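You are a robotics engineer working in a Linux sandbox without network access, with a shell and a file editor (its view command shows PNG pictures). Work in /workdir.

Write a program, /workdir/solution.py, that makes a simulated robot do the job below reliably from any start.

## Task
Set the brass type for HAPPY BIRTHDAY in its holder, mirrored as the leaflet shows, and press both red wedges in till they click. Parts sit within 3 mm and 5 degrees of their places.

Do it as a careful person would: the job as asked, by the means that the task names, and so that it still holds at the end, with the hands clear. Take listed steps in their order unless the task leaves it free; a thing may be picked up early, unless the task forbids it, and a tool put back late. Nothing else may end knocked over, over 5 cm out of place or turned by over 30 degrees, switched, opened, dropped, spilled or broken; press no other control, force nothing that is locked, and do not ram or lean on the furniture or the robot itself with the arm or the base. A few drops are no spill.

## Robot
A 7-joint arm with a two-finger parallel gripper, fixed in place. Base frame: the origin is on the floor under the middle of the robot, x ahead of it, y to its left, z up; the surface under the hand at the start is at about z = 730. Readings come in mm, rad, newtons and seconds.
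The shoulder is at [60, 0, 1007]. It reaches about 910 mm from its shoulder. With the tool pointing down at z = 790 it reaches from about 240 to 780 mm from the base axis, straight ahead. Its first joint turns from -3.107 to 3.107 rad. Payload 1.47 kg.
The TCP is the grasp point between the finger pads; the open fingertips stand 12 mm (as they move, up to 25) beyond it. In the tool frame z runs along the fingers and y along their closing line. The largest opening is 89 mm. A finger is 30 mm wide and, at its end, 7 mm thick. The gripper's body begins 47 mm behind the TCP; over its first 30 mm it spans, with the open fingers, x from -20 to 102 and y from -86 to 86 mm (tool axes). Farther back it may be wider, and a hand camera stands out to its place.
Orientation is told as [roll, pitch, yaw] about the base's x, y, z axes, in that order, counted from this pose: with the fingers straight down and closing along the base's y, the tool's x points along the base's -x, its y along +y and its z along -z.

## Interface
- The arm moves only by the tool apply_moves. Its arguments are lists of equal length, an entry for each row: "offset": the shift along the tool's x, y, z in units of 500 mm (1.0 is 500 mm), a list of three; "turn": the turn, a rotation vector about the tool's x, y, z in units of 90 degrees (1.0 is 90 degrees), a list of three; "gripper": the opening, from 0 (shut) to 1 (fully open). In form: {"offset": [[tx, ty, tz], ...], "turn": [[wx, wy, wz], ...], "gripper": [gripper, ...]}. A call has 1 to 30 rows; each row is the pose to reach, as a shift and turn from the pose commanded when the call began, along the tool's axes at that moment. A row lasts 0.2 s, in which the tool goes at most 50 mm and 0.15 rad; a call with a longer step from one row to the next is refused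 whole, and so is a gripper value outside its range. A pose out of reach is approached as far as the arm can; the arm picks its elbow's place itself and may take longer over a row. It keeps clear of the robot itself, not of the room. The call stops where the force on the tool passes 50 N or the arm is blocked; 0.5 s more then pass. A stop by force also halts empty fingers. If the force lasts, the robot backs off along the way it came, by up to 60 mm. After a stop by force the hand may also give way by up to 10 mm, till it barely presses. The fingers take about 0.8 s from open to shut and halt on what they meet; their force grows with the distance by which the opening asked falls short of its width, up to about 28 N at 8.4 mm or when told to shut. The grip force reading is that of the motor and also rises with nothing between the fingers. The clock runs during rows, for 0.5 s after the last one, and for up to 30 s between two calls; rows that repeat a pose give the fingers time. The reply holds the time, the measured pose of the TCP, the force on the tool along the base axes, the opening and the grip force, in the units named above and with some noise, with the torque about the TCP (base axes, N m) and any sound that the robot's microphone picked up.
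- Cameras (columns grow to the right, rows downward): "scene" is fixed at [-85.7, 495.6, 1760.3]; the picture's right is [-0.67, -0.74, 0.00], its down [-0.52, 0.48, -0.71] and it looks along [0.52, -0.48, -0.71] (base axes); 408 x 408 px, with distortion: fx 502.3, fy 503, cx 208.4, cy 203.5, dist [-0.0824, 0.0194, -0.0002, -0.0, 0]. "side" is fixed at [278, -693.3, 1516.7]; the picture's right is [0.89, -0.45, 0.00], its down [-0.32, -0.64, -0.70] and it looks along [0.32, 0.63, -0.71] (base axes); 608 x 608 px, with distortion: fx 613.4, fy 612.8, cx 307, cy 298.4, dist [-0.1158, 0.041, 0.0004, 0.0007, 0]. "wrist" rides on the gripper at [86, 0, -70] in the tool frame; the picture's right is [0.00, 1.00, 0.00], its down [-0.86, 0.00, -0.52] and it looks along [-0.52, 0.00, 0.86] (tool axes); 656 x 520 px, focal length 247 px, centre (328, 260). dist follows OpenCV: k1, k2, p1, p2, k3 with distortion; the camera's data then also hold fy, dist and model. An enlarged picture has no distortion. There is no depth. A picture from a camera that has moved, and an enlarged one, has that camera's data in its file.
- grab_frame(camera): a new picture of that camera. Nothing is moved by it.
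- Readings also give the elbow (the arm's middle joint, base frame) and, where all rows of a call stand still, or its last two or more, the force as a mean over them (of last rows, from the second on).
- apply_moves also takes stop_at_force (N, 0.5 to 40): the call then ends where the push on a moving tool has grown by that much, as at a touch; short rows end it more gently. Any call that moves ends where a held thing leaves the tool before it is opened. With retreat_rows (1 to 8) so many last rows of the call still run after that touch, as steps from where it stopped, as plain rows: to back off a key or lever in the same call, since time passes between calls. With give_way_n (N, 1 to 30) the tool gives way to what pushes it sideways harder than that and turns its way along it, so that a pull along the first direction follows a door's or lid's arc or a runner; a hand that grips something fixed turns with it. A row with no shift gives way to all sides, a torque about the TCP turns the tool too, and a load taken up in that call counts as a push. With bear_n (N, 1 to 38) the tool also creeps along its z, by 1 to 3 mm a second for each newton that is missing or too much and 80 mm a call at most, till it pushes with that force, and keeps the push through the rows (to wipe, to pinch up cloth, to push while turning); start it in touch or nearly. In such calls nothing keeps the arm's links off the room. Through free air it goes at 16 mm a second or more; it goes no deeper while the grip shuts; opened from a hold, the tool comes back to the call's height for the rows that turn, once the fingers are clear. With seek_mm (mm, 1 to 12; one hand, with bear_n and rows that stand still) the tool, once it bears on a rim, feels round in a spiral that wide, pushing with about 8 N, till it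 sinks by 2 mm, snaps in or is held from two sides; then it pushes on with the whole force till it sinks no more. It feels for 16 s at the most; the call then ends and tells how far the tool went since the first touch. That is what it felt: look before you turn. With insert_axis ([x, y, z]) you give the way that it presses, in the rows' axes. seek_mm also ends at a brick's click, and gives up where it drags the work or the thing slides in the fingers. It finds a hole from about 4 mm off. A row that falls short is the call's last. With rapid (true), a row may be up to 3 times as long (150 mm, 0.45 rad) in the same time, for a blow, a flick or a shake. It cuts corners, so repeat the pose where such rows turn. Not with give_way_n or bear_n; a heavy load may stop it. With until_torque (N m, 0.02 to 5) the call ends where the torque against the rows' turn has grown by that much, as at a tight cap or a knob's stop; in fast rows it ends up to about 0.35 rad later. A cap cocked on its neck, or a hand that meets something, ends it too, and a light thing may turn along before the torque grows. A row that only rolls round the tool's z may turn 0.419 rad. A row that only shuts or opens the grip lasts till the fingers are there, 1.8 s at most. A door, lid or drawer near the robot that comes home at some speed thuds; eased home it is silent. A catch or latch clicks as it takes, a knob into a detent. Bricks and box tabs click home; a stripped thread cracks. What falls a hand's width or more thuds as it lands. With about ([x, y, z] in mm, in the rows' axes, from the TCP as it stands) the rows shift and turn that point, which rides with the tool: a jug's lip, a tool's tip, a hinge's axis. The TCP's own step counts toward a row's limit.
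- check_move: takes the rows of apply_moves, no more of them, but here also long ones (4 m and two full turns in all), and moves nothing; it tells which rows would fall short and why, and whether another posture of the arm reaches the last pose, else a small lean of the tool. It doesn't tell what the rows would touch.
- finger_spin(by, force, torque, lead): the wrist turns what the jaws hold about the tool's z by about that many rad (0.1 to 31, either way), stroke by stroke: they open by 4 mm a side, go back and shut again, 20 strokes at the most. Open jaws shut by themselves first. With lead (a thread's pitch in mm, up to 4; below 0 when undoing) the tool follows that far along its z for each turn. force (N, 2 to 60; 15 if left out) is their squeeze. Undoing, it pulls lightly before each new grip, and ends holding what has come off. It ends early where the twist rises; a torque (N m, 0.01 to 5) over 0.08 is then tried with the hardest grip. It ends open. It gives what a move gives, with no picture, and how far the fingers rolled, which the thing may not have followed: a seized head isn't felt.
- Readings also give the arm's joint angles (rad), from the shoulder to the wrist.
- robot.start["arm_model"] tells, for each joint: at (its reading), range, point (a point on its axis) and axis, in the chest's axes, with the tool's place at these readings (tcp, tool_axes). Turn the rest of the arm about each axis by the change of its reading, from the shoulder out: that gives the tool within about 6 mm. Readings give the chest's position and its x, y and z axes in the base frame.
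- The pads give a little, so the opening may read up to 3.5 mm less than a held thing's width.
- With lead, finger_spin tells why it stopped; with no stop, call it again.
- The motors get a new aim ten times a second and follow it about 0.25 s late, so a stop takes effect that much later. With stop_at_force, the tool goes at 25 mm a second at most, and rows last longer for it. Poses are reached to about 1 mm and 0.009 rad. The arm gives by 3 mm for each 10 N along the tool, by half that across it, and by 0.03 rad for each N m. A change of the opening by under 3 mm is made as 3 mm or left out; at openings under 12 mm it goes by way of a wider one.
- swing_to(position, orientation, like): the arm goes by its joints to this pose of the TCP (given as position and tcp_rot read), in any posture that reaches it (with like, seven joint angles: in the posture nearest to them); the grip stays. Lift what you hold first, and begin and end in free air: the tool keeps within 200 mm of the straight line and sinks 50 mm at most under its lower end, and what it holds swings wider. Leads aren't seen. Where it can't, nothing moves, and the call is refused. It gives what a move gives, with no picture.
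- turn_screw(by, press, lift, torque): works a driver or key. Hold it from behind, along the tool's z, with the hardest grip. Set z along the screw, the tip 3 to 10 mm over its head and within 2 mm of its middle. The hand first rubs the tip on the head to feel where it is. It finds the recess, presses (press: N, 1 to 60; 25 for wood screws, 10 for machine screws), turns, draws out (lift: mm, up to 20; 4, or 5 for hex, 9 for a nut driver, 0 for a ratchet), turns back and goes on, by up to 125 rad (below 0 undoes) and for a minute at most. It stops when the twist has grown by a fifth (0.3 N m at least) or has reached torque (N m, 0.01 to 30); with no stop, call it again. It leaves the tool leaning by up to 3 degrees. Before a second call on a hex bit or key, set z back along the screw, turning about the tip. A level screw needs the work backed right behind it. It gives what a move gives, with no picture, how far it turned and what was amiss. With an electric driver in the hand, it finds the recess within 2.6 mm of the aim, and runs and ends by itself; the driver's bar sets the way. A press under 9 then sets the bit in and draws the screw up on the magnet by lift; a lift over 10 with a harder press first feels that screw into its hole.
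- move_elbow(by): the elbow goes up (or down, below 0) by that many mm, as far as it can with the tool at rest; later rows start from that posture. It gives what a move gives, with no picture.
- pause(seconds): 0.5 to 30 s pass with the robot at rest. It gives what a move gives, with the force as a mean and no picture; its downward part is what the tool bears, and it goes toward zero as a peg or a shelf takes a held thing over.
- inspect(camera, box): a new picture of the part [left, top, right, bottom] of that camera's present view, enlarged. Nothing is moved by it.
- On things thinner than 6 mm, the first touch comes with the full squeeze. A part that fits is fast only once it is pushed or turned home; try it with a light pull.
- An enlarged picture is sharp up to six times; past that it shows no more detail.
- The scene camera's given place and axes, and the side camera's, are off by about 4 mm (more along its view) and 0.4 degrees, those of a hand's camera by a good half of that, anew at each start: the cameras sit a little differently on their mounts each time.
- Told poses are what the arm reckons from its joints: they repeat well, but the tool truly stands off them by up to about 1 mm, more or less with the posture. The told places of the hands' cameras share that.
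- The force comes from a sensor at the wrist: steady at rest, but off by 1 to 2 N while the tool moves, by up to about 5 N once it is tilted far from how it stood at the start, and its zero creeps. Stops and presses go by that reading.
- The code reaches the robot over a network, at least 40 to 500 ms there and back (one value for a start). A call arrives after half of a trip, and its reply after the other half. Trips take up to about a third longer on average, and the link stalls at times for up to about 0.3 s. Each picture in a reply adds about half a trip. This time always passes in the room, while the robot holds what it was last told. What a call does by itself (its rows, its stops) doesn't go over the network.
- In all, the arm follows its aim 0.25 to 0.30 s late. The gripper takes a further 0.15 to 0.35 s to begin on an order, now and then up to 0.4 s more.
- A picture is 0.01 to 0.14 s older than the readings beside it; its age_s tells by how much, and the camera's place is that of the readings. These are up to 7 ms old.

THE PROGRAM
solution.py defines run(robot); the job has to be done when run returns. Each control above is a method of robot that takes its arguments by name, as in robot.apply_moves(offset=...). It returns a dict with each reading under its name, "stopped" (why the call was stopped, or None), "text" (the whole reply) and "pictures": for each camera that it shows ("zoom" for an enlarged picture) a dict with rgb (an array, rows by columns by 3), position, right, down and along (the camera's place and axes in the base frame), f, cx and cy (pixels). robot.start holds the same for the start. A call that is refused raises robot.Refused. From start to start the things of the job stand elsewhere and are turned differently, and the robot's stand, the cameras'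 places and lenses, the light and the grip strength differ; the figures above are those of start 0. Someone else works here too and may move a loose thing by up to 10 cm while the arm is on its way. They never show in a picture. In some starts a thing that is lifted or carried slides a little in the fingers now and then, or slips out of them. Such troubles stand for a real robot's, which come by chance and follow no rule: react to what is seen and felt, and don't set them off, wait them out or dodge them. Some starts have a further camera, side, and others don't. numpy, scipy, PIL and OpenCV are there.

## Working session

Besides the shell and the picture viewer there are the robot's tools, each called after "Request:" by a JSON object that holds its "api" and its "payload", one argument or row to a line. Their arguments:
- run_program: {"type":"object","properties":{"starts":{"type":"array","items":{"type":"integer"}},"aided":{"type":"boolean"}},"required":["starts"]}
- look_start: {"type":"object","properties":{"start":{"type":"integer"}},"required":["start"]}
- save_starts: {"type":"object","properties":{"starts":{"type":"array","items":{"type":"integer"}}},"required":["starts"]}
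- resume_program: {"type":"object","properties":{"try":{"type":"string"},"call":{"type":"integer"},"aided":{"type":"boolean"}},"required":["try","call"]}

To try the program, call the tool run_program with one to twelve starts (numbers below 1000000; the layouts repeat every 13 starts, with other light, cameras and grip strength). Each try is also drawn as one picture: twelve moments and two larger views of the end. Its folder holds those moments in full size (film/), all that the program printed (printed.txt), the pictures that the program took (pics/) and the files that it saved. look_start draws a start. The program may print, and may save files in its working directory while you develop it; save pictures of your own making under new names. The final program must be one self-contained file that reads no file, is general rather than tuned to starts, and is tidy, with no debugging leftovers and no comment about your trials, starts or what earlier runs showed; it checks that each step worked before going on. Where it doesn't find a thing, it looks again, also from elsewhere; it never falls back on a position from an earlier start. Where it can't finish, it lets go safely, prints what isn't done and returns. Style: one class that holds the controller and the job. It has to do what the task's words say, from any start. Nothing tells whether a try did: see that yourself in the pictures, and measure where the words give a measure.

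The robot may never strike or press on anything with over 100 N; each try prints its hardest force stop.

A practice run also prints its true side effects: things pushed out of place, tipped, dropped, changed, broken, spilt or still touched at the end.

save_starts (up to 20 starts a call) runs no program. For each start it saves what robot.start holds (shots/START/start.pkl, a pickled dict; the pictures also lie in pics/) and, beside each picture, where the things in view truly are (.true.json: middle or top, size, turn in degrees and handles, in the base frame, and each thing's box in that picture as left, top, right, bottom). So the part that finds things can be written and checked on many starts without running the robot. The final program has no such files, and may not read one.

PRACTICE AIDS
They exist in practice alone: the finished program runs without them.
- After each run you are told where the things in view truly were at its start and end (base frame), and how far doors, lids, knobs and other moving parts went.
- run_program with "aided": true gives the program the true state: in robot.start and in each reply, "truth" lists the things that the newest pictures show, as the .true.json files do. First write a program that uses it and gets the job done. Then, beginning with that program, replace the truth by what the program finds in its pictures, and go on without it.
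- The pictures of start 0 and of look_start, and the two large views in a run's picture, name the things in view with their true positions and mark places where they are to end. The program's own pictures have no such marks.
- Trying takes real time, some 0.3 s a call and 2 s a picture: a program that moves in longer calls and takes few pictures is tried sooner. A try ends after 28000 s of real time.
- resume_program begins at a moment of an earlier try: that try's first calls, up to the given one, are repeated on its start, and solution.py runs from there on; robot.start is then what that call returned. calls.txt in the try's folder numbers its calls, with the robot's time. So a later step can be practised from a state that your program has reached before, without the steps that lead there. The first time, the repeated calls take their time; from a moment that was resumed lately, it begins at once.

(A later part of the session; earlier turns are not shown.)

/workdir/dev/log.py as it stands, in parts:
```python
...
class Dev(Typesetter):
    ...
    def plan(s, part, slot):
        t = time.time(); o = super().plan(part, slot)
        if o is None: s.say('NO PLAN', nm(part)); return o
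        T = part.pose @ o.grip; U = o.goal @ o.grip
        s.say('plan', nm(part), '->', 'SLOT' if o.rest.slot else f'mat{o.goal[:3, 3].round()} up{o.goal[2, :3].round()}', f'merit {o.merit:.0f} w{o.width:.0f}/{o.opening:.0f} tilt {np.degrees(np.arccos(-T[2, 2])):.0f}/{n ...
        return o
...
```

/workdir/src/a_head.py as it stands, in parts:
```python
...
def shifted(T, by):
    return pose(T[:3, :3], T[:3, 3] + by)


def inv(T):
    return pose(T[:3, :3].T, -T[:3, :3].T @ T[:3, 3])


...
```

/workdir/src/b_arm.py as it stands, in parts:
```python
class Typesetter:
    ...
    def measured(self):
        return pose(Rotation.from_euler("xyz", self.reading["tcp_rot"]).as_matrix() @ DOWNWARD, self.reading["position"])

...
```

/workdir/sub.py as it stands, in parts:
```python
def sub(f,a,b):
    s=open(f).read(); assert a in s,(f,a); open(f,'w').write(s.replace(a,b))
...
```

```bash
cd /workdir && cat src/e_scene.py
```

```text
    # ---------------------------------------------------------------- the scene

    @staticmethod
    def from_above(view, image, height):
        return sample(image * view.clear, project(view, BENCH_GRID + UP * height))

    @staticmethod
    def patches(mask):
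        """The outlines, in base x and y, of a map's patches, without specks and holes."""
        mask = cv2.morphologyEx(mask.astype(np.uint8), cv2.MORPH_OPEN, np.ones((5, 5)))
        mask = cv2.morphologyEx(mask, cv2.MORPH_CLOSE, np.ones((9, 9)))
        contours = cv2.findContours(mask, cv2.RETR_EXTERNAL, cv2.CHAIN_APPROX_SIMPLE)[0]
        return [BENCH_GRID[contour[:, 0, 1], contour[:, 0, 0], :2].astype(np.float32) for contour in contours]

    def rectangle(self, mask, half, height):
        """The pose of a map's patch of a given size, with its y away from the robot, or None."""
        for outline in self.patches(mask):
            corners = cv2.boxPoints(cv2.minAreaRect(outline))
            short, long = sorted(np.diff(corners[:3], axis=0), key=np.linalg.norm)
            if np.allclose(np.linalg.norm([long, short], axis=1) / 2, half[:2], rtol=0.1, atol=6):
                y = unit(np.r_[short, 0.0]) * np.sign(short @ corners.mean(0))
                return pose(np.c_[np.cross(y, UP), y, UP], np.r_[corners.mean(0), height])
        return None

    def read_bench(self):
        """Finds the mat, the board, the holder and the leaflet in a picture from high above."""
        view = self.mask(self.picture())
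        colours = chroma(view.rgb)
        green = (colours.max(2) < -0.07) & (view.clear > 0)
        if green.mean() < 0.05:
            return False
        self.wood = np.median(colours[green], 0) + WOOD_MINUS_MAT
        self.classify(view)
        table = TABLE_GUESS if self.board is None else self.board[2, 3] - BOARD_HALF[2]
        top, rim_height = table + 2 * BOARD_HALF[2], table + 2 * BOARD_HALF[2] + 2 * HOLDER_HALF[2]
        wooden = (np.abs(colours - self.wood).max(2) < 0.09).astype(np.float32)
        board = self.rectangle(self.from_above(view, wooden, top) > 0.5, BOARD_HALF, top - BOARD_HALF[2])
        if board is None:
            return False
        outside = (np.abs(moved(inv(board), BENCH_GRID)[..., :2]) - BOARD_HALF[:2]).max(2)
        holder = self.rectangle((self.from_above(view, view.grey, rim_height) > 0.6) & (outside < 0), HOLDER_HALF, rim_height)
        if holder is None:
            return False
        sides = [holder, holder @ pose(spin(2, 180))]
        handle = np.linspace((0, 75, 0), (0, 130, 0), 20)
        self.board = board
        self.holder = max(sides, key=lambda T: sample(colours[..., 0].copy(), project(view, moved(T, handle))[None]).mean())
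        white = (np.abs(colours - self.wood - (-0.11, 0.23)).max(2) < 0.08).astype(np.float32)
        self.leaflet = self.find_leaflet((self.from_above(view, white, table) > 0.5) & (outside > 0) & (outside < 150), table)
        self.fit_bench([view], (10, 6, 3, 2), 0)
        mat = self.from_above(view, 1 - view.warm, table) > 0.6
        self.bench = np.zeros(mat.shape, np.uint8)
        cv2.fillConvexPoly(self.bench, cv2.convexHull(cv2.findNonZero(
            cv2.morphologyEx(mat.astype(np.uint8), cv2.MORPH_OPEN, np.ones((9, 9))))), 1)
        hidden = self.from_above(view, view.clear, table) < 0.5
        self.bench = (cv2.erode(self.bench | hidden, np.ones((11, 11))) > 0) & (outside < 260)
        reach = np.linalg.norm((BENCH_GRID - self.shoulder)[..., :2], axis=2)
        free = self.bench & (outside > 70) & (reach > 330) & (reach < 520)
        self.spots = BENCH_GRID[::5, ::5][free[::5, ::5]]
        return True

    def find_leaflet(self, white, table):
        """The leaflet's pose, with its origin in the middle of its foot and its y up the sheet."""
        for outline in self.patches(white):
            corners = cv2.approxPolyDP(cv2.convexHull(outline), 12, True)[:, 0].astype(float)
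            a, b = min(zip(corners, np.roll(corners, 1, 0)), key=lambda side: np.linalg.norm(np.mean(side, 0) - self.board[:2, 3]))
            if abs(np.linalg.norm(b - a) / 2 - LEAFLET_HALF_WIDTH) < 40:
                middle, back = np.r_[(a + b) / 2, table], np.cross(UP, unit(np.r_[b - a, 0]))
                back *= np.sign(back @ (middle - self.board[:3, 3]))
                return pose(np.c_[np.cross(back, UP), back, UP] @ spin(0, 90 - LEAFLET_LEAN), middle)
        return None

    def fit_holder(self, views, reaches, freedom):
        outline = pieces(rim(*HOLDER_HALF[:2]), 10)
        return self.align(self.holder, views, lambda T, view: [(view.grey, outline, True)], reaches, freedom,
                          drift=0.4 if len(views) > 1 else 0.01)

    def fit_bench(self, views, reaches, rise):
        """Fits the outlines of holder, board and leaflet; rise is the doubt about their height."""
        fit = self.fit_holder(views, reaches, (8, 8, rise, 0, 0, 0.05))
        lift, self.holder = UP * (fit.pose - self.holder)[2, 3], fit.pose
        slab = solid([(z, *BOARD_HALF[:2]) for z in (-BOARD_HALF[2], BOARD_HALF[2])])

        def board_marks(T, view):
            return [(view.warm, pieces(silhouette(slab, moved(inv(T), view.pose[:3, 3]))[0], 20), True)]

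        self.board = self.align(shifted(self.board, lift), views, board_marks, reaches, (8, 8, 0, 0, 0, 0.05)).pose
        if self.leaflet is not None:
            corners = np.array([(-1, 150, 0), (-1, 0, 0), (1, 0, 0), (1, 150, 0)]) * (LEAFLET_HALF_WIDTH, 1, 1)
            outline = pieces(zip(corners, corners[1:]), 20)
            axes = np.c_[self.leaflet[:3, 0], np.cross(UP, self.leaflet[:3, 0]), UP]
            self.leaflet = self.align(shifted(self.leaflet, lift), views, lambda T, view: [(view.warm, outline, True)],
                                      reaches, (8, 8, 0, 0.05 * (len(views) == 1), 0, 0.05), axes).pose
        return fit.match

    def find_bench(self):
        """Looks round for the board, calibrates the camera and looks at the board again."""
        for bearing, reach in ((0, 480), (30, 480), (-30, 480), (0, 560), (60, 480), (-60, 480)):
            self.swing(pose(attitude(180 + bearing, 25), spin(2, bearing) @ (reach, 0, TABLE_GUESS + 370)))
            self.set_opening(FULL_OPENING)
            if self.read_bench():
                self.calibrate()
                self.travel(pose(self.board[:3, :3] @ attitude(270, 25), moved(self.board, (0, -130, 365))))
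                if self.read_bench():
                    return
        raise RuntimeError("the board with the holder is not to be seen")

    def fixtures(self):
        """The handle and the leaflet, whose colours must not be taken for parts."""
        found = [self.holder @ box((-11, HOLDER_HALF[1], -18), (11, 148, 5))]
        if self.leaflet is not None:
            found.append(self.leaflet @ box((-LEAFLET_HALF_WIDTH, -2, -10), (LEAFLET_HALF_WIDTH, LEAFLET_HEIGHT, 0)))
        return found

    def table(self):
        return np.array([box((-2000, -2000, 0), (2000, 2000, self.board[2, 3] - BOARD_HALF[2]))])

    def hulls(self, but=None):
        """The boxes of all parts, loose and set."""
        return ([part.pose @ part.hull for part in self.parts if part is not but]
                + [self.holder @ slot.place @ slot.part.hull for slot in self.slots if slot.filled])

    def obstacles(self, but=None):
        (x, y, z), (length, width) = HOLDER_HALF, CHANNEL_HALF
        walls = [box((-x, ROW_OFFSET + width, -2 * z), (x, y, 0)), box((length, -y, -2 * z), (x, y, 0)),
                 box((-x, 0, -2 * z), (x, ROW_OFFSET - width, 0)), box((-x, 0, -2 * z), (x, y, -CHANNEL_DEPTH))]
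        walls = [self.holder @ pose(spin(2, turn)) @ wall for wall in walls for turn in (0, 180)]
        return np.r_[self.table(), [self.board @ box(-BOARD_HALF, BOARD_HALF)], walls + self.fixtures() + self.hulls(but)]

    def on_bench(self, view):
        """The pixels of a picture in which a loose part might show."""
        rows, columns = np.mgrid[:view.rgb.shape[0]:4, :view.rgb.shape[1]:4]
        rays = np.dstack([(np.dstack([columns, rows]) - view.centre) / view.f, np.ones(rows.shape)]) @ view.pose[:3, :3].T
        points = view.pose[:3, 3] + rays * ((self.board[2, 3] - view.pose[2, 3]) / np.minimum(rays[..., 2:], -0.05))
        inside = sample(self.bench.astype(np.float32), (points - BENCH_GRID[0, 0])[..., 1::-1] / 4)
        return blank(cv2.resize(inside, view.rgb.shape[1::-1]) * view.clear, view, self.fixtures(), 1)

    def weigh(self, views, paint, but=None):
        """Gives each picture its evidence for unknown parts: 1 on paint, -1 off it, 0 on what is known."""
        for view in views:
            view.evidence = blank((2 * getattr(view, paint) - 1) * self.on_bench(view), view, self.hulls(but))

    def detect(self, views):
        """Adds the parts that account for the pictures' paint, the plainest first."""
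        places = BENCH_GRID + UP * (self.level(BENCH_GRID, -15)[..., None] + 9)
        pixels = [project(view, places) for view in views]
        seen = [sample(self.on_bench(view), spots) for view, spots in zip(views, pixels)]
        for paint in ("red", "brass"):
            self.weigh(views, paint)
            untried = self.bench.copy()
            for _ in range(30):
                votes = sum(cv2.GaussianBlur(np.maximum(sample(view.evidence, spots), 0), (0, 0), 2) * weight
                            for view, spots, weight in zip(views, pixels, seen)) / np.maximum(sum(seen), 1) * untried
                place = places[np.unravel_index(votes.argmax(), votes.shape)]
                if votes.max() < 0.1:
                    break
                untried &= np.linalg.norm(places - place, axis=2) > 8
                if any(self.sees(view, place) for view in views):
                    part = self.recognise(place, views, paint)
                    if part.score > 0.25:
                        self.parts.append(part)
                        for view in views:
                            blank(view.evidence, view, [part.pose @ part.hull])

    def survey(self):
        """Takes stock of everything from six places above the board."""
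        views = []
        for x, y, tilt in ((240, -170, 30), (0, -170, 30), (-240, -170, 30), (-220, 40, 14), (0, 40, 14), (220, 40, 14)):
            eye = moved(self.board, np.r_[(x, y) + self.rng.uniform(-15, 15, 2), 320])
            for change in (0, -10, 10, -20):
                stand = self.eye_at(eye, self.board[:3, :3] @ attitude(270, tilt + change))
                if self.reaches(stand):
                    self.travel(stand, FULL_OPENING)
                    views.append(self.mosaic())
                    break
        if self.fit_bench(views, (6, 3, 1.5, 1), 5) < 0.4:
            raise RuntimeError("the holder is not where it was")
        for slot in self.slots:
            slot.filled = slot.tried and self.seated(slot, views)
        self.parts = []
        self.detect(views)

    def look_round(self, part):
        """Looks closely at a part from its sides, and replaces it by what that shows."""
        place, views = part.pose[:3, 3], []
        movers, obstacles = hand(FULL_OPENING, FULL_OPENING), self.obstacles()
        side = part.pose[:3, np.abs(part.pose[2, :3]).argmin()]
        stands = []
        for yaw in 180 + np.degrees(np.arctan2(side[1], side[0])) + np.arange(4) * 90:
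            for tilt, aside, distance in itertools.product((-15, -5, 5, 20, 35), (0, 20, -20), (180, 240)):
                R = attitude(yaw + aside, tilt)
                stand = self.eye_at(place - distance * R @ self.mount[:3, :3] @ unit(np.array([0, -0.1, 1])), R)
                if gaps(stand @ movers, obstacles)[0] > 15 and self.reaches(stand):
                    stands.append(stand)
                    break
        for stand in sorted(stands, key=self.twist, reverse=bool(self.twist(self.aim) > 0)):
            self.travel(stand, FULL_OPENING)
            views.append(self.classify(self.close_up(place + CORNERS * 28)))
        self.weigh(views, part.paint, part)
        found = self.recognise(place, views, part.paint)
        if found.score < 0.3:
            raise RuntimeError("a part is not where it was")
        found.staged, found.studied = part.staged, True
        self.parts = [found if other is part else other for other in self.parts]

    def expect_nothing_new(self, view, place):
        """Makes sure that a picture shows no unknown part near a place."""
        grid = place + np.stack(np.meshgrid(np.arange(-45, 46.0), np.arange(-45, 46.0), 0.0), -1)[:, :, 0]
        unknown = blank(np.maximum(view.brass, view.red) * self.on_bench(view), view, self.hulls(), 5)
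        if (sample(unknown, project(view, grid)) > 0.8).sum() > 100:
            raise RuntimeError("something lies where nothing was")

    def seated(self, slot, views):
        """Whether the pictures show the right part standing in a slot."""
        goal = self.holder @ slot.place
        views = [view for view in views if self.sees(view, moved(goal, UP * 12))]
        if not views:
            return False
        views = sorted(views, key=lambda view: -self.facing(view, goal))[:3]
        wedge = slot.part.label == WEDGE
        part = self.refine(new_part(slot.part.label, goal), views, (2.5, 1.5, 1, 0.7), (2, 2, 3 if wedge else 1, 0.03, 0.03, 0.03),
                           body=wedge)
        error = np.abs(inv(goal) @ part.pose)[:3, 3]
        return bool(part.score > 0.3 and (wedge or (part.likeness or 0) > 0.8) and (error < (2.2, 2.2, 8 if wedge else 2.5)).all()
                    and difference(goal, part.pose)[1] < 5)
```

```bash
cd /workdir && cat src/f_plan.py src/g_job.py dev/log.py build.py sub.py
```

```text
    # ---------------------------------------------------------------- planning a move

    @staticmethod
    def lay_out():
        """The slots of both rows in reading order, then those of the wedges."""
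        types, wedges = [], []
        for row, y in zip(ROWS, (ROW_OFFSET, -ROW_OFFSET)):
            edge = CHANNEL_HALF[0]
            for label in list(row) + [WEDGE]:
                part = new_part(label, pose())
                x = (edge - CHANNEL_HALF[0]) / 2 if label == WEDGE else edge - 0.1 - part.half[0]
                edge = x - part.half[0]
                slot = Record(part=part, place=pose(p=(x, y, part.half[2] - CHANNEL_DEPTH)),
                              tried=False, filled=False, locked=False, failures=0)
                (wedges if label == WEDGE else types).append(slot)
        return types + wedges

    @staticmethod
    def grips(part):
        """Ways to hold a part, in its own frame: the tool's axes with many places for the TCP."""
        depth, offset = (grid.ravel() for grid in np.meshgrid((3, 4, 5, 6, 6.5, 7, 8, 10, 13, 16, 19), np.arange(-14.0, 15)))
        for axis, sign, angle in itertools.product(range(3), (1, -1), range(0, 360, 5)):
            y, z = np.eye(3)[axis] * sign, spin(axis, angle)[:, (axis + 1) % 3]
            if abs(part.pose[2, axis]) > 0.65 or part.pose[2, :3] @ z > -0.45:
                continue
            R, low, high = np.c_[np.cross(y, z), y, z], -part.half, part.half.copy()
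            if part.label == WEDGE and axis != 2:
                low[2] = WEDGE_LEVELS[1][0]
            ranges = [[part.hull[k, 3]] if k == axis else np.arange(low[k] + 0.5, high[k]) for k in range(3)]
            section = np.array(list(itertools.product(*ranges))) @ R
            middle, width, tip = section.mean(0), 2 * part.hull[axis, axis], section[:, 2].min() - 0.5 + depth
            covered = (np.abs(section[:, 0] - (middle[0] + offset)[:, None]) < 14.5) & (section[:, 2] < tip[:, None] - 0.25)
            area = covered.sum(1) * (0.3 if axis == 2 and part.label is not None else 1)
            places = np.c_[middle[0] + offset, np.full(len(tip), middle[1]), tip - fingertip(width)] @ R.T
            quality = 18 * np.minimum(area / 160, 1) - 0.2 * np.abs(offset) - 0.05 * depth
            yield Record(R=R, width=width, places=places[area > 25], quality=quality[area > 25])

    def rests(self, part, slot, anyhow=False):
        """The poses that would bring a part nearer to its slot, each with its worth.

        Those on the mat are given at the base's origin.
        """
        found = [Record(pose=self.holder @ slot.place, slot=slot, worth=80)] if part.label == slot.part.label and not anyhow else []
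        for up in (UP, *np.eye(3)[:2], *-np.eye(3)):
            now = part.pose[2, :3] @ up
            if part.label is None:
                worth, useful = 30, now < 0.5 if part.staged else now > 0.7
            else:
                worth = 30 + 30 * up[2]
                useful = up[2] > -1 and up[2] - part.pose[2, 2] > (0.5 if part.staged else -0.5)
            if useful or anyhow:
                R = spin(0, 180) if up[2] < 0 else turn_between(up, UP)
                height = self.board[2, 3] - BOARD_HALF[2] - moved(pose(R) @ part.hull, CORNERS)[:, 2].min()
                found.append(Record(pose=pose(R, UP * height), slot=None, worth=worth))
        return found

    @staticmethod
    def room(T, grips, spread, obstacles):
        """The hand's clearance for each place of a family of grips on a part at T."""
        middle = grips.places.mean(0)
        return gaps(T @ pose(grips.R, middle) @ hand(grips.width, grips.width + 2 * spread), obstacles,
                    (grips.places - middle) @ T[:3, :3].T)

    def options(self, part, slot, families, spread):
        """Pairs of a grip and a rest with room at both ends, best first; no spread means it is held already."""
        obstacles, options = self.obstacles(part), []
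        rests = self.rests(part, slot, not spread)
        for grips in families:
            merit, tool = grips.quality, part.pose @ pose(grips.R)
            if spread:
                room = self.room(part.pose, grips, spread, obstacles)
                merit = np.where(room > 0.8, merit + 4 * np.minimum(room, 3.5) + 2 * spread, -np.inf)
                merit += 20 * -tool[2, 2] - abs(self.twist(tool)) ** 2 / 2
            for rest in rests if np.isfinite(merit).any() else ():
                _, askew, upright = -(rest.pose[:3, :3] @ grips.R)[2]
                if upright < 0.45 or abs(askew) > 0.1 or rest.slot and (upright < 0.85 or abs(grips.R[1, 1]) < 0.9):
                    continue
                room = self.room(rest.pose, grips, 3, obstacles if rest.slot else self.table())
                total = np.where(room > (1.2 if spread else 0.1), merit + 3 * np.minimum(room, 2), -np.inf)
                if np.isfinite(total.max()):
                    options.append(Record(grip=pose(grips.R, grips.places[total.argmax()]), width=grips.width, rest=rest,
                                          opening=grips.width + 2 * spread,
                                          merit=total.max() + rest.worth + (60 if rest.slot else 20) * (upright - 1)))
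        return options

    def destination(self, part, option):
        """Where an option puts the part: in its slot, or on a free spot of the mat; None if it cannot."""
        if option.rest.slot:
            goals = [option.rest.pose]
        else:
            others = np.array([other.pose[:3, 3] for other in self.parts if other is not part] + [self.holder[:3, 3]])
            nearest = np.linalg.norm((self.spots[:, None] - others)[..., :2], axis=2).min(1)
            cost = np.linalg.norm(self.spots - self.holder[:3, 3] * (1, 1, 0), axis=1) - 5 * np.minimum(nearest, 100)
            goals = [pose(spin(2, yaw), spot) @ option.rest.pose
                     for spot in self.spots[np.argsort(cost)[:12:4]] for yaw in range(0, 360, 20)]

            def strain(goal):
                tool = goal @ option.grip
                outward = tool[:3, 2] @ unit(goal[:3, 3] * (1, 1, 0))
                return abs(self.twist(tool) - self.twist(part.pose @ option.grip) / 2) + 3 * abs(outward + 0.1)
            goals.sort(key=strain)
        movers, obstacles = hand(option.width, option.width + 6), self.obstacles(part)
        for goal in goals[:24]:
            tool = goal @ option.grip
            if (option.rest.slot or gaps(tool @ movers, obstacles[1:])[0] > 12) \
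                    and self.reaches(tool, shifted(tool, UP * 35), tool @ pose(p=-UP * HOVER)):
                return goal
        return None

    def plan(self, part, slot):
        """The best way to take a part and put it in its slot, or at least nearer to that."""
        families = [grips for grips in self.grips(part) if len(grips.places)]
        spreads = (5.5, 3.5) if part.label is None else (4, 2)
        options = [option for spread in spreads for option in self.options(part, slot, families, spread)]
        obstacles = self.obstacles(part)
        for option in sorted(options, key=lambda option: self.rng.normal(0, 0.2 + slot.failures) - option.merit):
            tool = part.pose @ option.grip
            hover = tool @ pose(p=-UP * HOVER)
            if gaps(hover @ hand(option.width, option.opening), obstacles)[0] > 5 \
                    and self.reaches(tool, hover, shifted(tool, UP * 45)):
                option.goal = self.destination(part, option)
                if option.goal is not None:
                    return option
        return None

    def replan(self, slot):
        """The best place for the part in the hand, as it is held now."""
        width = 2 * np.abs(self.grip[:3, 1]) @ np.diag(self.held.hull)[:3]
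        family = Record(R=self.grip[:3, :3], width=width, places=self.grip[None, :3, 3], quality=np.zeros(1))
        for option in sorted(self.options(self.held, slot, [family], 0), key=lambda option: -option.merit):
            option.goal = self.destination(self.held, option)
            if option.goal is not None:
                return option
        raise RuntimeError("the part cannot be put down as it is held")

    # ---------------------------------------------------------------- handling one part

    def relocate(self, part):
        """Corrects a part's pose by a close look; tells whether it lay about as expected."""
        view = self.classify(self.close_up(part.pose[:3, 3] + CORNERS * (38, 38, 12)))
        freedom = (2.5, 2.5, 0.5, 0.005, 0.005, 0.08) if part.flat else (2, 2, 1, 0.05, 0.05, 0.08)
        found = self.best_twin(self.refine(part, [view], (4, 2.5, 1.5, 1, 0.7), freedom), [view], freedom)
        if found.score < 0.3 or (found.likeness or 1) < 0.8:
            raise RuntimeError("a part is not where it was")
        distance, angle = difference(part.pose, found.pose)
        part.pose = found.pose
        self.expect_nothing_new(view, part.pose[:3, 3])
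        return distance < 4 and angle < 6

    def pick(self, part, slot):
        """Takes a part and lifts it; gives the plan for it, or None if there is none."""
        for _ in range(3):
            plan = self.plan(part, slot)
            if plan is None:
                return None
            self.travel(part.pose @ plan.grip @ pose(p=-UP * HOVER), plan.opening)
            if self.relocate(part):
                break
        else:
            raise RuntimeError("a part does not show clearly")
        tool = part.pose @ plan.grip
        self.move(self.line(self.aim, tool @ pose(p=-UP * (HOVER - 15))))
        short = self.feel(tool)
        if short > 3:
            raise RuntimeError("the fingers met something on their way to a part")
        self.set_opening(0)
        if not -5 < self.reading["width"] - plan.width < 3:
            raise RuntimeError("the fingers did not close on the part as planned")
        self.held, self.grip = part, plan.grip
        self.move(self.line(self.aim, shifted(self.aim, UP * 45), 15))
        return plan

    def has_slid(self):
        """Tells by sight whether the part has moved in the fingers, and if so finds roughly how it sits."""
        part, tool = self.held, self.measured()
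        if self.reading["width"] < 3:
            raise RuntimeError("the part slipped out of the fingers")
        part.pose = tool @ inv(self.grip)
        view = self.classify(self.close_up(part.pose[:3, 3] + CORNERS * 22))
        ray = unit(part.pose[:3, 3] - view.pose[:3, 3])
        axes = np.c_[np.cross(tool[:3, 1], ray), tool[:3, 1], ray]

        def fit(doubt, across=0, pitch=0):
            start = pose(rot(axes[:, 1] * pitch) @ part.pose[:3, :3], part.pose[:3, 3] + axes[:, 0] * across)
            return self.refine(new_part(part.label, start, part.half), [view], (3, 2, 1.2, 0.7, 0.7),
                               (2, 0.3, doubt, 0, 0.06, 0), axes)

        found = fit(0)
        distance, angle = difference(found.pose, part.pose)
        if found.score > 0.5 and distance < 0.8 and angle < 3:
            return False
        found = max((fit(1, *guess) for guess in itertools.product((-6, -3, 0, 3, 6), (-0.5, -0.25, 0, 0.25, 0.5))),
                    key=lambda fitted: fitted.score)
        if found.score > 0.35:
            part.pose, self.grip = found.pose, inv(found.pose) @ tool
        return True

    def check_place(self, plan):
        """Makes sure that the place below is free, and finds the holder anew if that is the place."""
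        if not plan.rest.slot:
            place = plan.goal[:3, 3]
            return self.expect_nothing_new(self.classify(self.close_up(place + CORNERS * (45, 45, 12))), place)
        view = self.classify(self.close_up(moved(self.holder, CORNERS * (HOLDER_HALF + 6))))
        self.expect_nothing_new(view, plan.goal[:3, 3])
        blank(view.clear, view, self.hulls())
        fit = self.fit_holder([view], (4, 2, 1, 0.7), (2, 2, 1, 0.003, 0.003, 0.01))
        if fit.match < 0.5:
            raise RuntimeError("the holder is not where it was")
        self.holder = pose(turn_between(fit.pose[:3, 2], UP) @ fit.pose[:3, :3], fit.pose[:3, 3])
        plan.goal = self.holder @ plan.rest.slot.place

    def put(self, plan, slot):
        """Carries the held part to its place and sets it down; one that has slid goes on the mat."""
        self.travel(shifted(plan.goal @ self.grip, UP * 32))
        if self.has_slid():
            plan = self.replan(slot)
            self.travel(shifted(plan.goal @ self.grip, UP * 32))
        self.check_place(plan)
        part, tool = self.held, plan.goal @ self.grip
        packing = 2 * self.holder[:3, 0] * (bool(plan.rest.slot) and part.label != WEDGE)
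        self.move(self.line(self.aim, shifted(tool, UP * 27 - packing)))
        self.feel(shifted(tool, -UP * 2 - packing), 4)
        if (self.measured() - tool)[2, 3] > (8 if plan.rest.slot and part.label == WEDGE else 3):
            self.follow(self.line(self.aim, shifted(tool, UP * 32 - packing), 15))
            raise RuntimeError("the part met something on its way down")
        if packing.any():
            self.feel(shifted(tool, UP * ((self.measured() - tool)[2, 3] + 0.3)), 6)
        self.let_go(plan.width + 6)
        part.staged, part.studied = not plan.rest.slot, False
        self.settle(part)
        if plan.rest.slot:
            self.parts = [other for other in self.parts if other is not part]
            slot.tried = True
            slot.filled = self.seated(slot, [self.classify(self.close_up(plan.goal[:3, 3] + CORNERS * 25))])
            if not slot.filled:
                raise RuntimeError("the part does not stand in its slot")

    def let_go(self, opening):
        """Opens the fingers and draws them back."""
        if self.held is not None:
            self.held.pose = self.measured() @ inv(self.grip)
        self.set_opening(opening)
        self.held = None
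        self.move(self.line(self.aim, self.aim @ pose(p=-UP * HOVER), 20))

    # ---------------------------------------------------------------- the job

    def advance(self, slot):
        """Does the next thing that brings the right part nearer to a slot."""
        label = slot.part.label
        known = sorted((part for part in self.parts if part.label == label), key=lambda part: (not part.staged, -part.pose[2, 2]))
        unread = sorted((part for part in self.parts if part.label is None and label != WEDGE),
                        key=lambda part: np.abs(np.sort(part.half) - np.sort(slot.part.half)).sum())
        for part in known + [part for part in unread if not part.studied] + unread:
            if part.label is None and not part.studied:
                return self.look_round(part)
            plan = self.pick(part, slot)
            if plan is not None:
                return self.put(plan, slot)
        raise RuntimeError(f"no {label} is to be had")

    def work(self):
        self.find_bench()
        self.survey()
        for slot in self.slots:
            while not slot.filled:
                self.advance(slot)


def run(robot):
    Typesetter(robot).work()
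import pickle, time, traceback, os
np.set_printoptions(precision=2, suppress=True, linewidth=200)
OUT = open('out.txt', 'w')
def P(*a): print(*a, flush=True, file=OUT)
class Spy:
    def __init__(s, r): s.r = r; s.start = r.start; s.Refused = r.Refused; s.n = 0; s.t = 0; s.fmax = 0
    def __getattr__(s, k):
        f = getattr(s.r, k)
        def g(**kw):
            o = f(**kw); s.n += 1; s.t = o.get('time', s.t) or s.t
            if 'wrist_force' in o:
                snd = {a: b for a, b in o.items() if 'sound' in a and b}
                LOG.write(f"{s.n} {s.t:.1f} {k} rows={len(kw.get('offset', []))} { {a: b for a, b in kw.items() if a not in ('offset', 'turn', 'gripper', 'like')} } p={np.array(o['position'])} F={np.array(o['wrist_force'])} w={o['width']} q={np.array(o['joint angles'])} {(o['stopped'] or '')[:90]} {snd or ''}\n"); LOG.flush()
                if o['stopped'] and 'as was asked' not in o['stopped'] or snd: P('   !', s.n, str(o['stopped'])[:60], snd, np.array(o['wrist_force']))
            return o
        return g
def overlay(job, view, part, size=200, mm=60):
    c = part.pose[:3, 3]; z = size / mm * np.linalg.norm(c - view.pose[:3, 3]) / view.f
    M = np.c_[np.eye(2) * z, size / 2 - z * project(view, c)]; im = cv2.warpAffine(view.rgb, M, (size, size)); raw = im.copy()
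    for (_, seg, _), col in zip(job.part_marks(part)(part.pose, view)[::-1], ((0, 255, 255), (255, 0, 255), (0, 0, 255))):
        for a, b in (project(view, moved(part.pose, seg)) * z + M[:, 2]) if len(seg) else []:
            cv2.line(im, tuple((a * 16).astype(int)), tuple((b * 16).astype(int)), col, 1, cv2.LINE_AA, 4)
    return im
def nm(p): return f"{p.label} {p.pose[:3, 3].round(1)} up{p.pose[2, :3].round(2)} q{p.score:.2f} L{p.likeness or 0:.2f}"
class Dev(Typesetter):
    def __init__(s, r):
        global LOG
        LOG = open('moves.txt', 'w'); s.fits = []; s.sheet = []; s.k = 0
        super().__init__(Spy(r))
    def say(s, *a): P(f'[{s.robot.n} {s.robot.t:.0f}s]', *a); LOG.write('# ' + ' '.join(map(str, a)) + '\n')
    def state(s):
        d = {k: v for k, v in s.__dict__.items() if k not in ('robot', 'fits', 'sheet', 'reading', 'stencils', 'lens', 'bench', 'spots')}
        pickle.dump({k: v for k, v in s.__dict__.items() if k in ('bench', 'spots')}, open('bench.pkl', 'wb'))
        with open('states.pkl', 'ab') as f: pickle.dump((s.robot.n, d), f)
    def refine(s, part, views, *a, **k):
        r = super().refine(part, views, *a, **k); s.fits = s.fits[-30:] + [(r, views)]; return r
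    def snap(s, tag, best=None):
        if not s.fits: return
        r, views = max(s.fits, key=lambda f: f[0].score + (f[0].likeness or 0)) if best is None else (best, s.fits[-1][1])
        for v in views[:4]:
            im = overlay(s, v, r); cv2.putText(im, f'{s.robot.n} {tag} {r.label} {r.score:.2f} {r.likeness or 0:.2f}', (2, 12), 0, .4, (255, 255, 255)); s.sheet.append(im)
        s.fits = []
        return r
    def flush(s):
        for k in range(0, len(s.sheet), 35):
            ims = s.sheet[k:k + 35]; ims = ims + [np.zeros_like(ims[0])] * (-len(ims) % 7)
            cv2.imwrite(f'sheet{k // 35}.jpg', np.vstack([np.hstack(ims[i:i + 7]) for i in range(0, len(ims), 7)])[..., ::-1])
    def calibrate(s):
        super().calibrate(); s.say('cal', s.mount[:3, 3], rotvec(s.mount[:3, :3] @ spin(2, -90) @ spin(1, 31.1)) * 100)
    def survey(s):
        t = time.time(); super().survey(); s.fits = []
        s.say('survey', len(s.parts), 'holder', s.holder[:3, 3], rotvec(s.holder[:3, :3])[2].round(4), 'board', s.board[:3, 3], 'leaf', None if s.leaflet is None else (s.leaflet[:3, 3], s.leaflet[:3, 1]), f'{time.time() - t:.0f}s', ''.join('#' if x.filled else '.' for x in s.slots))
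        P('    ' + ' '.join(f'{str(p.label)[0]}{p.score:.2f}' for p in s.parts))
        for p in s.parts: LOG.write('#   ' + nm(p) + '\n')
    def look_round(s, part):
        s.fits = []
        try: super().look_round(part)
        finally:
            r = s.snap('round'); s.say('round', nm(part), '->', r and nm(r))
    def plan(s, part, slot):
        t = time.time(); o = super().plan(part, slot)
        if o is None: s.say('NO PLAN', nm(part)); return o
        T = part.pose @ o.grip; U = o.goal @ o.grip
        s.say('plan', nm(part), '->', 'SLOT' if o.rest.slot else f'mat{o.goal[:3, 3].round()} up{o.goal[2, :3].round()}', f'merit {o.merit:.0f} w{o.width:.0f}/{o.opening:.0f} tilt {np.degrees(np.arccos(-T[2, 2])):.0f}/{np.degrees(np.arccos(min(1, -U[2, 2]))):.0f} tw {s.twist(T):.1f}/{s.twist(U):.1f} g{o.grip[:3, 3].round(1)} {time.time() - t:.1f}s')
        return o
    def relocate(s, part):
        s.fits = []; a = part.pose
        try: return super().relocate(part)
        finally:
            r = s.snap('hover'); s.say('  hover d', (r.pose - a)[:3, 3], f'{difference(a, r.pose)[1]:.1f}deg q{r.score:.2f} L{r.likeness or 0:.2f}')
    def has_slid(s):
        s.fits = []; g = s.grip; tool = s.measured(); res = None
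        try: res = super().has_slid(); return res
        finally:
            f0 = s.fits and s.fits[0][0]; r = s.snap('hold')
            for r in ([f0, r] if res else [f0]) if r else []:
                G = inv(tool) @ r.pose; s.say('  hold', 'SLID' if res else '', G[:3, 3] - inv(g)[:3, 3], np.degrees(rotvec(G[:3, :3] @ g[:3, :3]))[1].round(1), f'q{r.score:.2f} L{r.likeness or 0:.2f} w{s.reading["width"]}')
    def follow(s, *a, **k):
        ok = super().follow(*a, **k); LOG.write(f'      err {(s.measured() - s.aim)[:3, 3]} {rotvec(s.measured()[:3, :3] @ s.aim[:3, :3].T) * 100}\n'); return ok
    def fit_holder(s, views, *a):
        f = super().fit_holder(views, *a)
        if len(views) == 1: s.say('  holder', f.pose[:3, 3], (rotvec(f.pose[:3, :3] @ spin(2, 90)) * 100), f'm{f.match:.2f}')
        return f
    def feel(s, goal, *a):
        r = super().feel(goal, *a); s.say('  feel', (s.measured() - goal)[:3, 3], 'F', np.array(s.reading['wrist_force'])); return r
    def seated(s, slot, views):
        s.fits = []; ok = super().seated(slot, views); r = s.snap('set') if len(views) == 1 or not ok else None
        if r: D = inv(s.holder @ slot.place) @ r.pose; s.say('  seated', slot.part.label, ok, D[:3, 3], np.degrees(rotvec(D[:3, :3])), f'q{r.score:.2f} L{r.likeness or 0:.2f}')
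        return ok
    def advance(s, slot):
        s.state()
        try: return super().advance(slot)
        except Exception as e: s.say('TROUBLE', repr(e)); raise
def run(robot):
    job = Dev(robot)
    try: job.work()
    except Exception: traceback.print_exc(file=OUT); print(traceback.format_exc()[-300:])
    finally: job.flush(); job.say('end'); print(''.join('#' if x.filled else '.' for x in job.slots))
import sys,glob
s=''.join(open(f).read() for f in sorted(glob.glob('/workdir/src/*.py')))
for f in sys.argv[1:]: s+='\n\n'+open(f).read()
open('/workdir/solution.py','w').write(s)
def sub(f,a,b):
    s=open(f).read(); assert a in s,(f,a); open(f,'w').write(s.replace(a,b))
def between(f,a,b,new):
    s=open(f).read(); i=s.index(a); j=s.index(b,i+1) if b else len(s); open(f,'w').write(s[:i]+new+s[j:])
```

```bash
cd /workdir && cat > /tmp/e.py <<'EOF'
from sub import *
f='src/g_job.py'
sub(f,"""        self.held, self.grip = part, plan.grip
""","""        error = (inv(self.measured()) @ part.pose - inv(plan.grip))[:3, 3]
        self.held, self.grip = part, inv(shifted(inv(plan.grip), error * (1, 0, 1)))
""")
sub(f,"""        if found.score > 0.5 and distance < 0.8 and angle < 3:""","""        if found.score > 0.5 and distance < 1.5 and angle < 3:""")
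sub(f,"""        if not plan.rest.slot:
            place = plan.goal[:3, 3]
""","""        self.held.pose = self.measured() @ inv(self.grip)
        if not plan.rest.slot:
            place = plan.goal[:3, 3]
""")
EOF
python /tmp/e.py 2>&1 || PYTHONPATH=. python /tmp/e.py; python build.py dev/log.py
```

```text
(no output)
```

Request:
{"api": "run_program", "payload": {
  "starts": [9]
}}

```text
start 9: the program ran to its end; ended at 126 s after 96 calls; force stops 0; side effects: ty is still touched; picture: runs/020_start9/film.png
truly, at the start (base frame, mm): star type middle [718.0, -208.0, 751.0], turned 46.0 degrees; letter h type middle [628.0, 327.0, 751.0], turned 171.0 degrees; letter a type middle [561.0, -268.0, 751.0], turned -41.0 degrees; letter p type middle [678.0, -90.0, 751.0], turned 25.0 degrees; letter p type middle [498.0, 124.0, 751.0], turned 48.0 degrees; letter y type middle [620.0, 371.0, 751.0], turned -1.0 degrees; star type middle [510.0, -201.0, 751.0], turned 50.0 degrees; letter b type middle [569.0, 206.0, 751.0], turned 178.0 degrees; letter i type middle [660.0, -166.0, 751.0], turned -25.0 degrees; letter r type middle [510.0, -98.0, 751.0], turned 11.0 degrees; letter t type middle [732.0, 213.0, 751.0], turned -26.0 degrees; letter h type middle [509.0, 58.0, 751.0], turned -57.0 degrees; letter d type middle [739.0, 271.0, 751.0], turned -173.0 degrees; letter a type middle [713.0, -136.0, 751.0], turned -146.0 degrees; letter y type middle [585.0, -142.0, 751.0], turned 0.0 degrees; locking wedge middle [657.0, 160.0, 746.0], turned -93.0 degrees
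truly, at the end (base frame, mm): star type middle [607.0, -26.0, 759.0], turned 90.0 degrees; letter h type middle [628.0, 327.0, 751.0], turned 171.0 degrees; letter a type middle [607.0, 19.0, 759.0], turned -90.0 degrees; letter p type middle [678.0, -90.0, 751.0], turned 25.0 degrees; letter p type middle [498.0, 124.0, 751.0], turned 48.0 degrees; letter y type middle [620.0, 371.0, 751.0], turned -1.0 degrees; star type middle [510.0, -201.0, 751.0], turned 50.0 degrees; letter b type middle [569.0, 206.0, 751.0], turned 178.0 degrees; letter i type middle [660.0, -166.0, 751.0], turned -25.0 degrees; letter r type middle [510.0, -98.0, 751.0], turned 11.0 degrees; letter t type middle [732.0, 213.0, 751.0], turned -26.0 degrees; letter h type middle [607.0, -2.0, 759.0], turned -90.0 degrees; letter d type middle [739.0, 271.0, 751.0], turned -173.0 degrees; letter a type middle [713.0, -136.0, 751.0], turned -146.0 degrees; letter y type middle [585.0, -142.0, 751.0], turned 0.0 degrees; locking wedge middle [657.0, 160.0, 746.0], turned -91.0 degrees
solution.py:1247: RuntimeWarning: invalid value encountered in arccos
  s.say('plan', nm(part), '->', 'SLOT' if o.rest.slot else f'mat{o.goal[:3, 3].round()} up{o.goal[2, :3].round()}', f'merit {o.merit:.0f} w{o.width:.0f}/{o.opening:.0f} tilt {np.degrees(np.arccos(-T[2, 2])):.0f}/{np.degrees(np.arccos(min(1, -U[2, 2]))):.0f} tw {s.twist(T):.1f}/{s.twist(U):.1f} g{o.grip[:3, 3].round(1)} {time.time() - t:.1f}s')
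slot)
                ~~~~~~~~~~~~~~~^^^^^^
  File "solution.py", line 1167, in advance
    plan = self.pick(part, slot)
  File "solution.py", line 1076, in pick
    raise RuntimeError("the fingers did not close on the part as planned")
RuntimeError: the fingers did not close on the part as planned

###..............
```

```bash
cd /workdir && d=$(ls -d runs/*|tail -1); cut -c1-190 $d/out.txt; tail -22 $d/moves.txt | cut -c1-200
```

```text
[3 5s]   holder [584.3   45.43 757.  ] [ 0.   -0.    0.03] m0.69
[6 7s] cal [ 86.54   1.34 -72.41] [-0.04  0.06  0.36]
[8 10s]   holder [585.92  44.69 757.  ] [ 0.   -0.   -0.35] m0.50
[46 35s] survey 19 holder [585.04  44.18 757.26] -1.5694 board [619.98  44.6  734.76] leaf (array([781.1 ,  25.15, 730.26]), array([ 0.43, -0.  ,  0.9 ])) 37s .................
    w0.66 w0.64 Y0.84 *0.88 K0.91 A0.85 D0.91 P0.90 T0.92 R0.87 A0.92 B0.87 Y0.91 H0.94 I0.89 *0.88 P0.91 E0.95 H0.91
[46 35s] plan * [ 717.8 -208.4  749.6] up[-0. -0.  1.] q0.88 L0.96 -> SLOT merit 145 w25/33 tilt 0/0 tw -1.1/-1.6 g[-0.1  0.  29.6] 0.4s
[48 49s]   hover d [ 0.32  0.99 -0.14] 0.4deg q0.90 L0.94
[50 54s]   feel [0.14 0.19 0.13] F [ 0.1 -0.1  0.2]
[54 59s]   hold  [-0.72  0.06 -0.61] -1.1 q0.84 L0.78 w25.5
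[55 59s]   holder [584.78  44.73 756.67] [ 0.18 -0.02  0.43] m0.95
[57 63s]   feel [ 0.38 -0.07  4.35] F [0.4 0.1 0.3]
[58 64s]   feel [-0.03  0.53 -0.1 ] F [-0.5  2.  -0.9]
[61 68s]   seated * True [ 1.77 -0.31 -0.37] [ 0.1   1.75 -0.05] q0.92 L0.95
[61 68s] plan H [509.1  57.3 749.6] up[0. 0. 1.] q0.91 L0.98 -> SLOT merit 140 w25/33 tilt nan/0 tw 1.1/1.6 g[-7.   0.  28.6] 0.4s
[63 74s]   hover d [-0.22  0.54 -0.14] 0.1deg q0.95 L0.94
[65 78s]   feel [-0.61 -0.34  0.82] F [ 0.  -0.3  0.2]
[69 83s]   hold  [-0.16 -0.   -0.13] -0.5 q0.92 L0.75 w25.2
[70 83s]   holder [585.07  44.68 756.86] [ 0.39 -0.07 -0.07] m0.88
[72 88s]   feel [-0.29 -0.33  4.27] F [ 0.2 -0.3  0.3]
[73 89s]   feel [-0.59 -0.03 -0.1 ] F [ 0.2 -0.1 -0.8]
[76 92s]   seated H True [-1.42 -0.25  0.24] [-0.01 -0.72 -0.01] q0.93 L0.90
[76 92s] plan A [ 561.1 -268.3  749.6] up[ 0. -0.  1.] q0.85 L0.97 -> SLOT merit 133 w25/33 tilt 10/10 tw 0.2/1.6 g[-2.8  0.  31.6] 0.4s
[78 95s]   hover d [-0.3   0.05 -0.01] 0.2deg q0.94 L0.86
[80 100s]   feel [ 0.5   0.33 -0.41] F [ 0.1  0.  -0.2]
[84 106s]   hold  [0.05 0.03 0.04] -0.0 q0.93 L0.71 w25.2
[85 106s]   holder [584.95  44.33 757.44] [ 0.47 -0.11 -0.  ] m0.90
[87 110s]   feel [-0.1   0.54  3.72] F [ 0.5 -0.3  0. ]
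[88 111s]   feel [-0.4  -0.16 -0.2 ] F [ 0.4  1.2 -0.2]
[91 114s]   seated A True [-1.26 -0.32  0.05] [ 0.14 -0.69 -0.06] q0.96 L0.84
[91 114s] plan P [678.  -90.5 749.6] up[ 0. -0.  1.] q0.90 L0.97 -> SLOT merit 126 w25/33 tilt 5/5 tw -0.6/1.7 g[-6.2  0.  33.9] 0.4s
[93 120s]   hover d [0.3  0.49 0.1 ] 0.3deg q0.92 L0.87
[95 124s]   feel [-0.09 -0.36 -0.06] F [-0.5 -0.2  0.2]
[96 126s] TROUBLE RuntimeError('the fingers did not close on the part as planned')
Traceback (most recent call last):
  File "solution.py", line 1279, in run
    try: job.work()
         ~~~~~~~~^^
  File "solution.py", line 1177, in work
    self.advance(slot)
    ~~~~~~~~~~~~^^^^^^
  File "solution.py", line 1275, in advance
    try: return super().advance(slot)
                ~~~~~~~~~~~~~~~^^^^^^
  File "solution.py", line 1167, in advance
    plan = self.pick(part, slot)
  File "solution.py", line 1076, in pick
    raise RuntimeError("the fingers did not close on the part as planned")
RuntimeError: the fingers did not close on the part as planned
[96 126s] end
#   feel [-0.1   0.54  3.72] F [ 0.5 -0.3  0. ]
88 111.1 apply_moves rows=3 {'stop_at_force': 6} p=[606.7  21.1 788.9] F=[ 0.4  1.2 -0.2] w=25.2 q=[-0.48  0.56  0.51  1.92 -0.13  0.73  1.62]  
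      err [-0.4  -0.16 -0.2 ] [0.35 0.   0.32]
#   feel [-0.4  -0.16 -0.2 ] F [ 0.4  1.2 -0.2]
89 112.7 apply_moves rows=2 {} p=[606.8  20.7 789. ] F=[ 0.2  0.2 -0.3] w=30.8 q=[-0.48  0.56  0.5   1.92 -0.13  0.73  1.63]  
      err [-0.3  -0.56 -0.1 ] [-0.05  0.2  -0.14]
90 114.2 apply_moves rows=4 {} p=[606.9  11.  843.2] F=[ 0.5  0.2 -0.6] w=30.8 q=[-0.52  0.46  0.53  1.89 -0.07  0.86  1.58]  
      err [-0.2  -0.71 -0.06] [-0.05  0.2  -0.14]
#   seated A True [-1.26 -0.32  0.05] [ 0.14 -0.69 -0.06] q0.96 L0.84
# plan P [678.  -90.5 749.6] up[ 0. -0.  1.] q0.90 L0.97 -> SLOT merit 126 w25/33 tilt 5/5 tw -0.6/1.7 g[-6.2  0.  33.9] 0.4s
92 119.5 apply_moves rows=19 {} p=[676.9 -91.4 838. ] F=[-0.4 -0.2  0. ] w=33.6 q=[-0.6   0.84  0.7   1.36 -0.58  1.23 -0.26]  
      err [ 0.22 -0.32 -0.26] [ 0.15  0.15 -0.16]
#   hover d [0.3  0.49 0.1 ] 0.3deg q0.92 L0.87
94 121.1 apply_moves rows=2 {} p=[675.8 -91.6 823.3] F=[-0.3 -0.2  0.2] w=33.6 q=[-0.6   0.85  0.69  1.38 -0.59  1.19 -0.26]  
      err [ 0.1  -0.41 -0.11] [ 0.04 -0.07 -0.04]
95 124.0 apply_moves rows=6 {'stop_at_force': 8.0} p=[672.5 -93.  783.5] F=[-0.5 -0.2  0.2] w=33.6 q=[-0.59  0.9   0.65  1.42 -0.61  1.11 -0.24]  
      err [-0.09 -0.36 -0.06] [ 0.04 -0.07 -0.04]
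#   feel [-0.09 -0.36 -0.06] F [-0.5 -0.2  0.2]
96 125.8 apply_moves rows=2 {} p=[673.1 -93.  785.3] F=[-0.3  0.2  3.1] w=19.9 q=[-0.6   0.89  0.66  1.42 -0.61  1.11 -0.24]  
      err [ 0.51 -0.36  1.74] [ 0.17 -0.34  0.26]
# TROUBLE RuntimeError('the fingers did not close on the part as planned')
# end
```

View /workdir/runs/020_start9/sheet0.jpg

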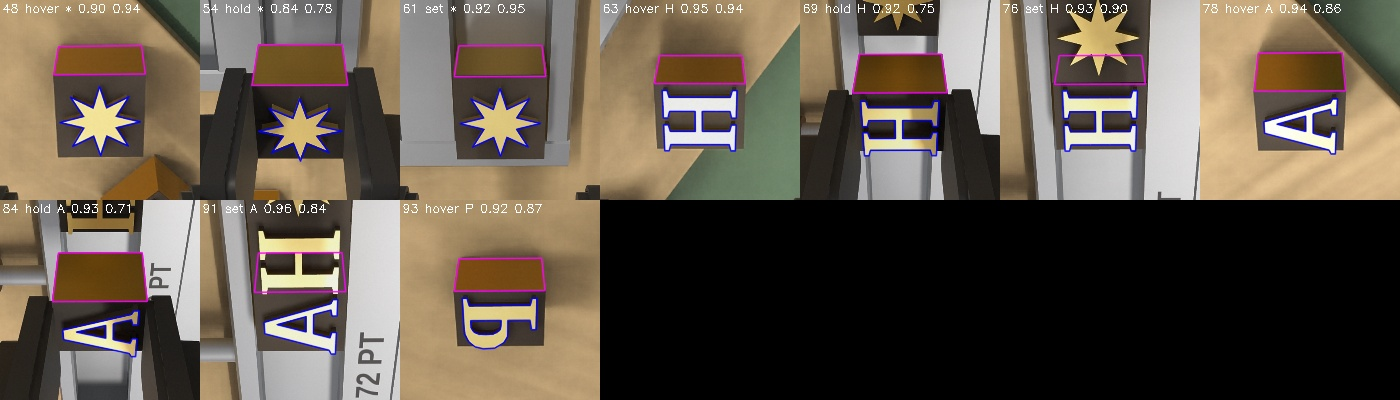

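```bash
cd /workdir && ls runs/020_start9/pics | tail -30; python - <<'EOF'
import cv2,glob,numpy as np
fs=sorted(glob.glob('/workdir/runs/020_start9/pics/*.png'))
for f in fs[-14:]: print(f, cv2.imread(f).shape)
EOF
```

```text
051_zoom.json
051_zoom.png
052_zoom.json
052_zoom.png
055_zoom.json
055_zoom.png
062_zoom.json
062_zoom.png
063_zoom.json
063_zoom.png
071_zoom.json
071_zoom.png
074_zoom.json
074_zoom.png
081_zoom.json
081_zoom.png
082_zoom.json
082_zoom.png
090_zoom.json
090_zoom.png
092_zoom.json
092_zoom.png
100_zoom.json
100_zoom.png
101_zoom.json
101_zoom.png
108_zoom.json
108_zoom.png
111_zoom.json
111_zoom.png
/workdir/runs/020_start9/pics/052_zoom.png (520, 656, 3)
/workdir/runs/020_start9/pics/055_zoom.png (520, 656, 3)
/workdir/runs/020_start9/pics/062_zoom.png (520, 656, 3)
/workdir/runs/020_start9/pics/063_zoom.png (520, 656, 3)
/workdir/runs/020_start9/pics/071_zoom.png (520, 656, 3)
/workdir/runs/020_start9/pics/074_zoom.png (520, 656, 3)
/workdir/runs/020_start9/pics/081_zoom.png (520, 656, 3)
/workdir/runs/020_start9/pics/082_zoom.png (520, 656, 3)
/workdir/runs/020_start9/pics/090_zoom.png (520, 656, 3)
/workdir/runs/020_start9/pics/092_zoom.png (520, 656, 3)
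/workdir/runs/020_start9/pics/100_zoom.png (520, 656, 3)
/workdir/runs/020_start9/pics/101_zoom.png (520, 656, 3)
/workdir/runs/020_start9/pics/108_zoom.png (520, 656, 3)
/workdir/runs/020_start9/pics/111_zoom.png (520, 656, 3)
```

```bash
cd /workdir && python - <<'EOF'
import cv2,glob,numpy as np
d='/workdir/runs/020_start9/pics/'
fs=sorted(glob.glob(d+'*.png'))
print([f[-12:-4] for f in fs])
ims=[cv2.imread(d+n+'_zoom.png') for n in ('101','108')]
cv2.imwrite('/tmp/a.jpg',np.hstack(ims))
EOF
```

```text
['00_scene', '000_side', '00_wrist', '03_wrist', '006_zoom', '007_zoom', '09_wrist', '12_wrist', '013_zoom', '014_zoom', '015_zoom', '016_zoom', '18_wrist', '019_zoom', '020_zoom', '022_zoom', '023_zoom', '024_zoom', '26_wrist', '027_zoom', '028_zoom', '029_zoom', '030_zoom', '33_wrist', '034_zoom', '035_zoom', '036_zoom', '037_zoom', '40_wrist', '041_zoom', '042_zoom', '043_zoom', '044_zoom', '045_zoom', '47_wrist', '048_zoom', '050_zoom', '051_zoom', '052_zoom', '055_zoom', '062_zoom', '063_zoom', '071_zoom', '074_zoom', '081_zoom', '082_zoom', '090_zoom', '092_zoom', '100_zoom', '101_zoom', '108_zoom', '111_zoom']
```

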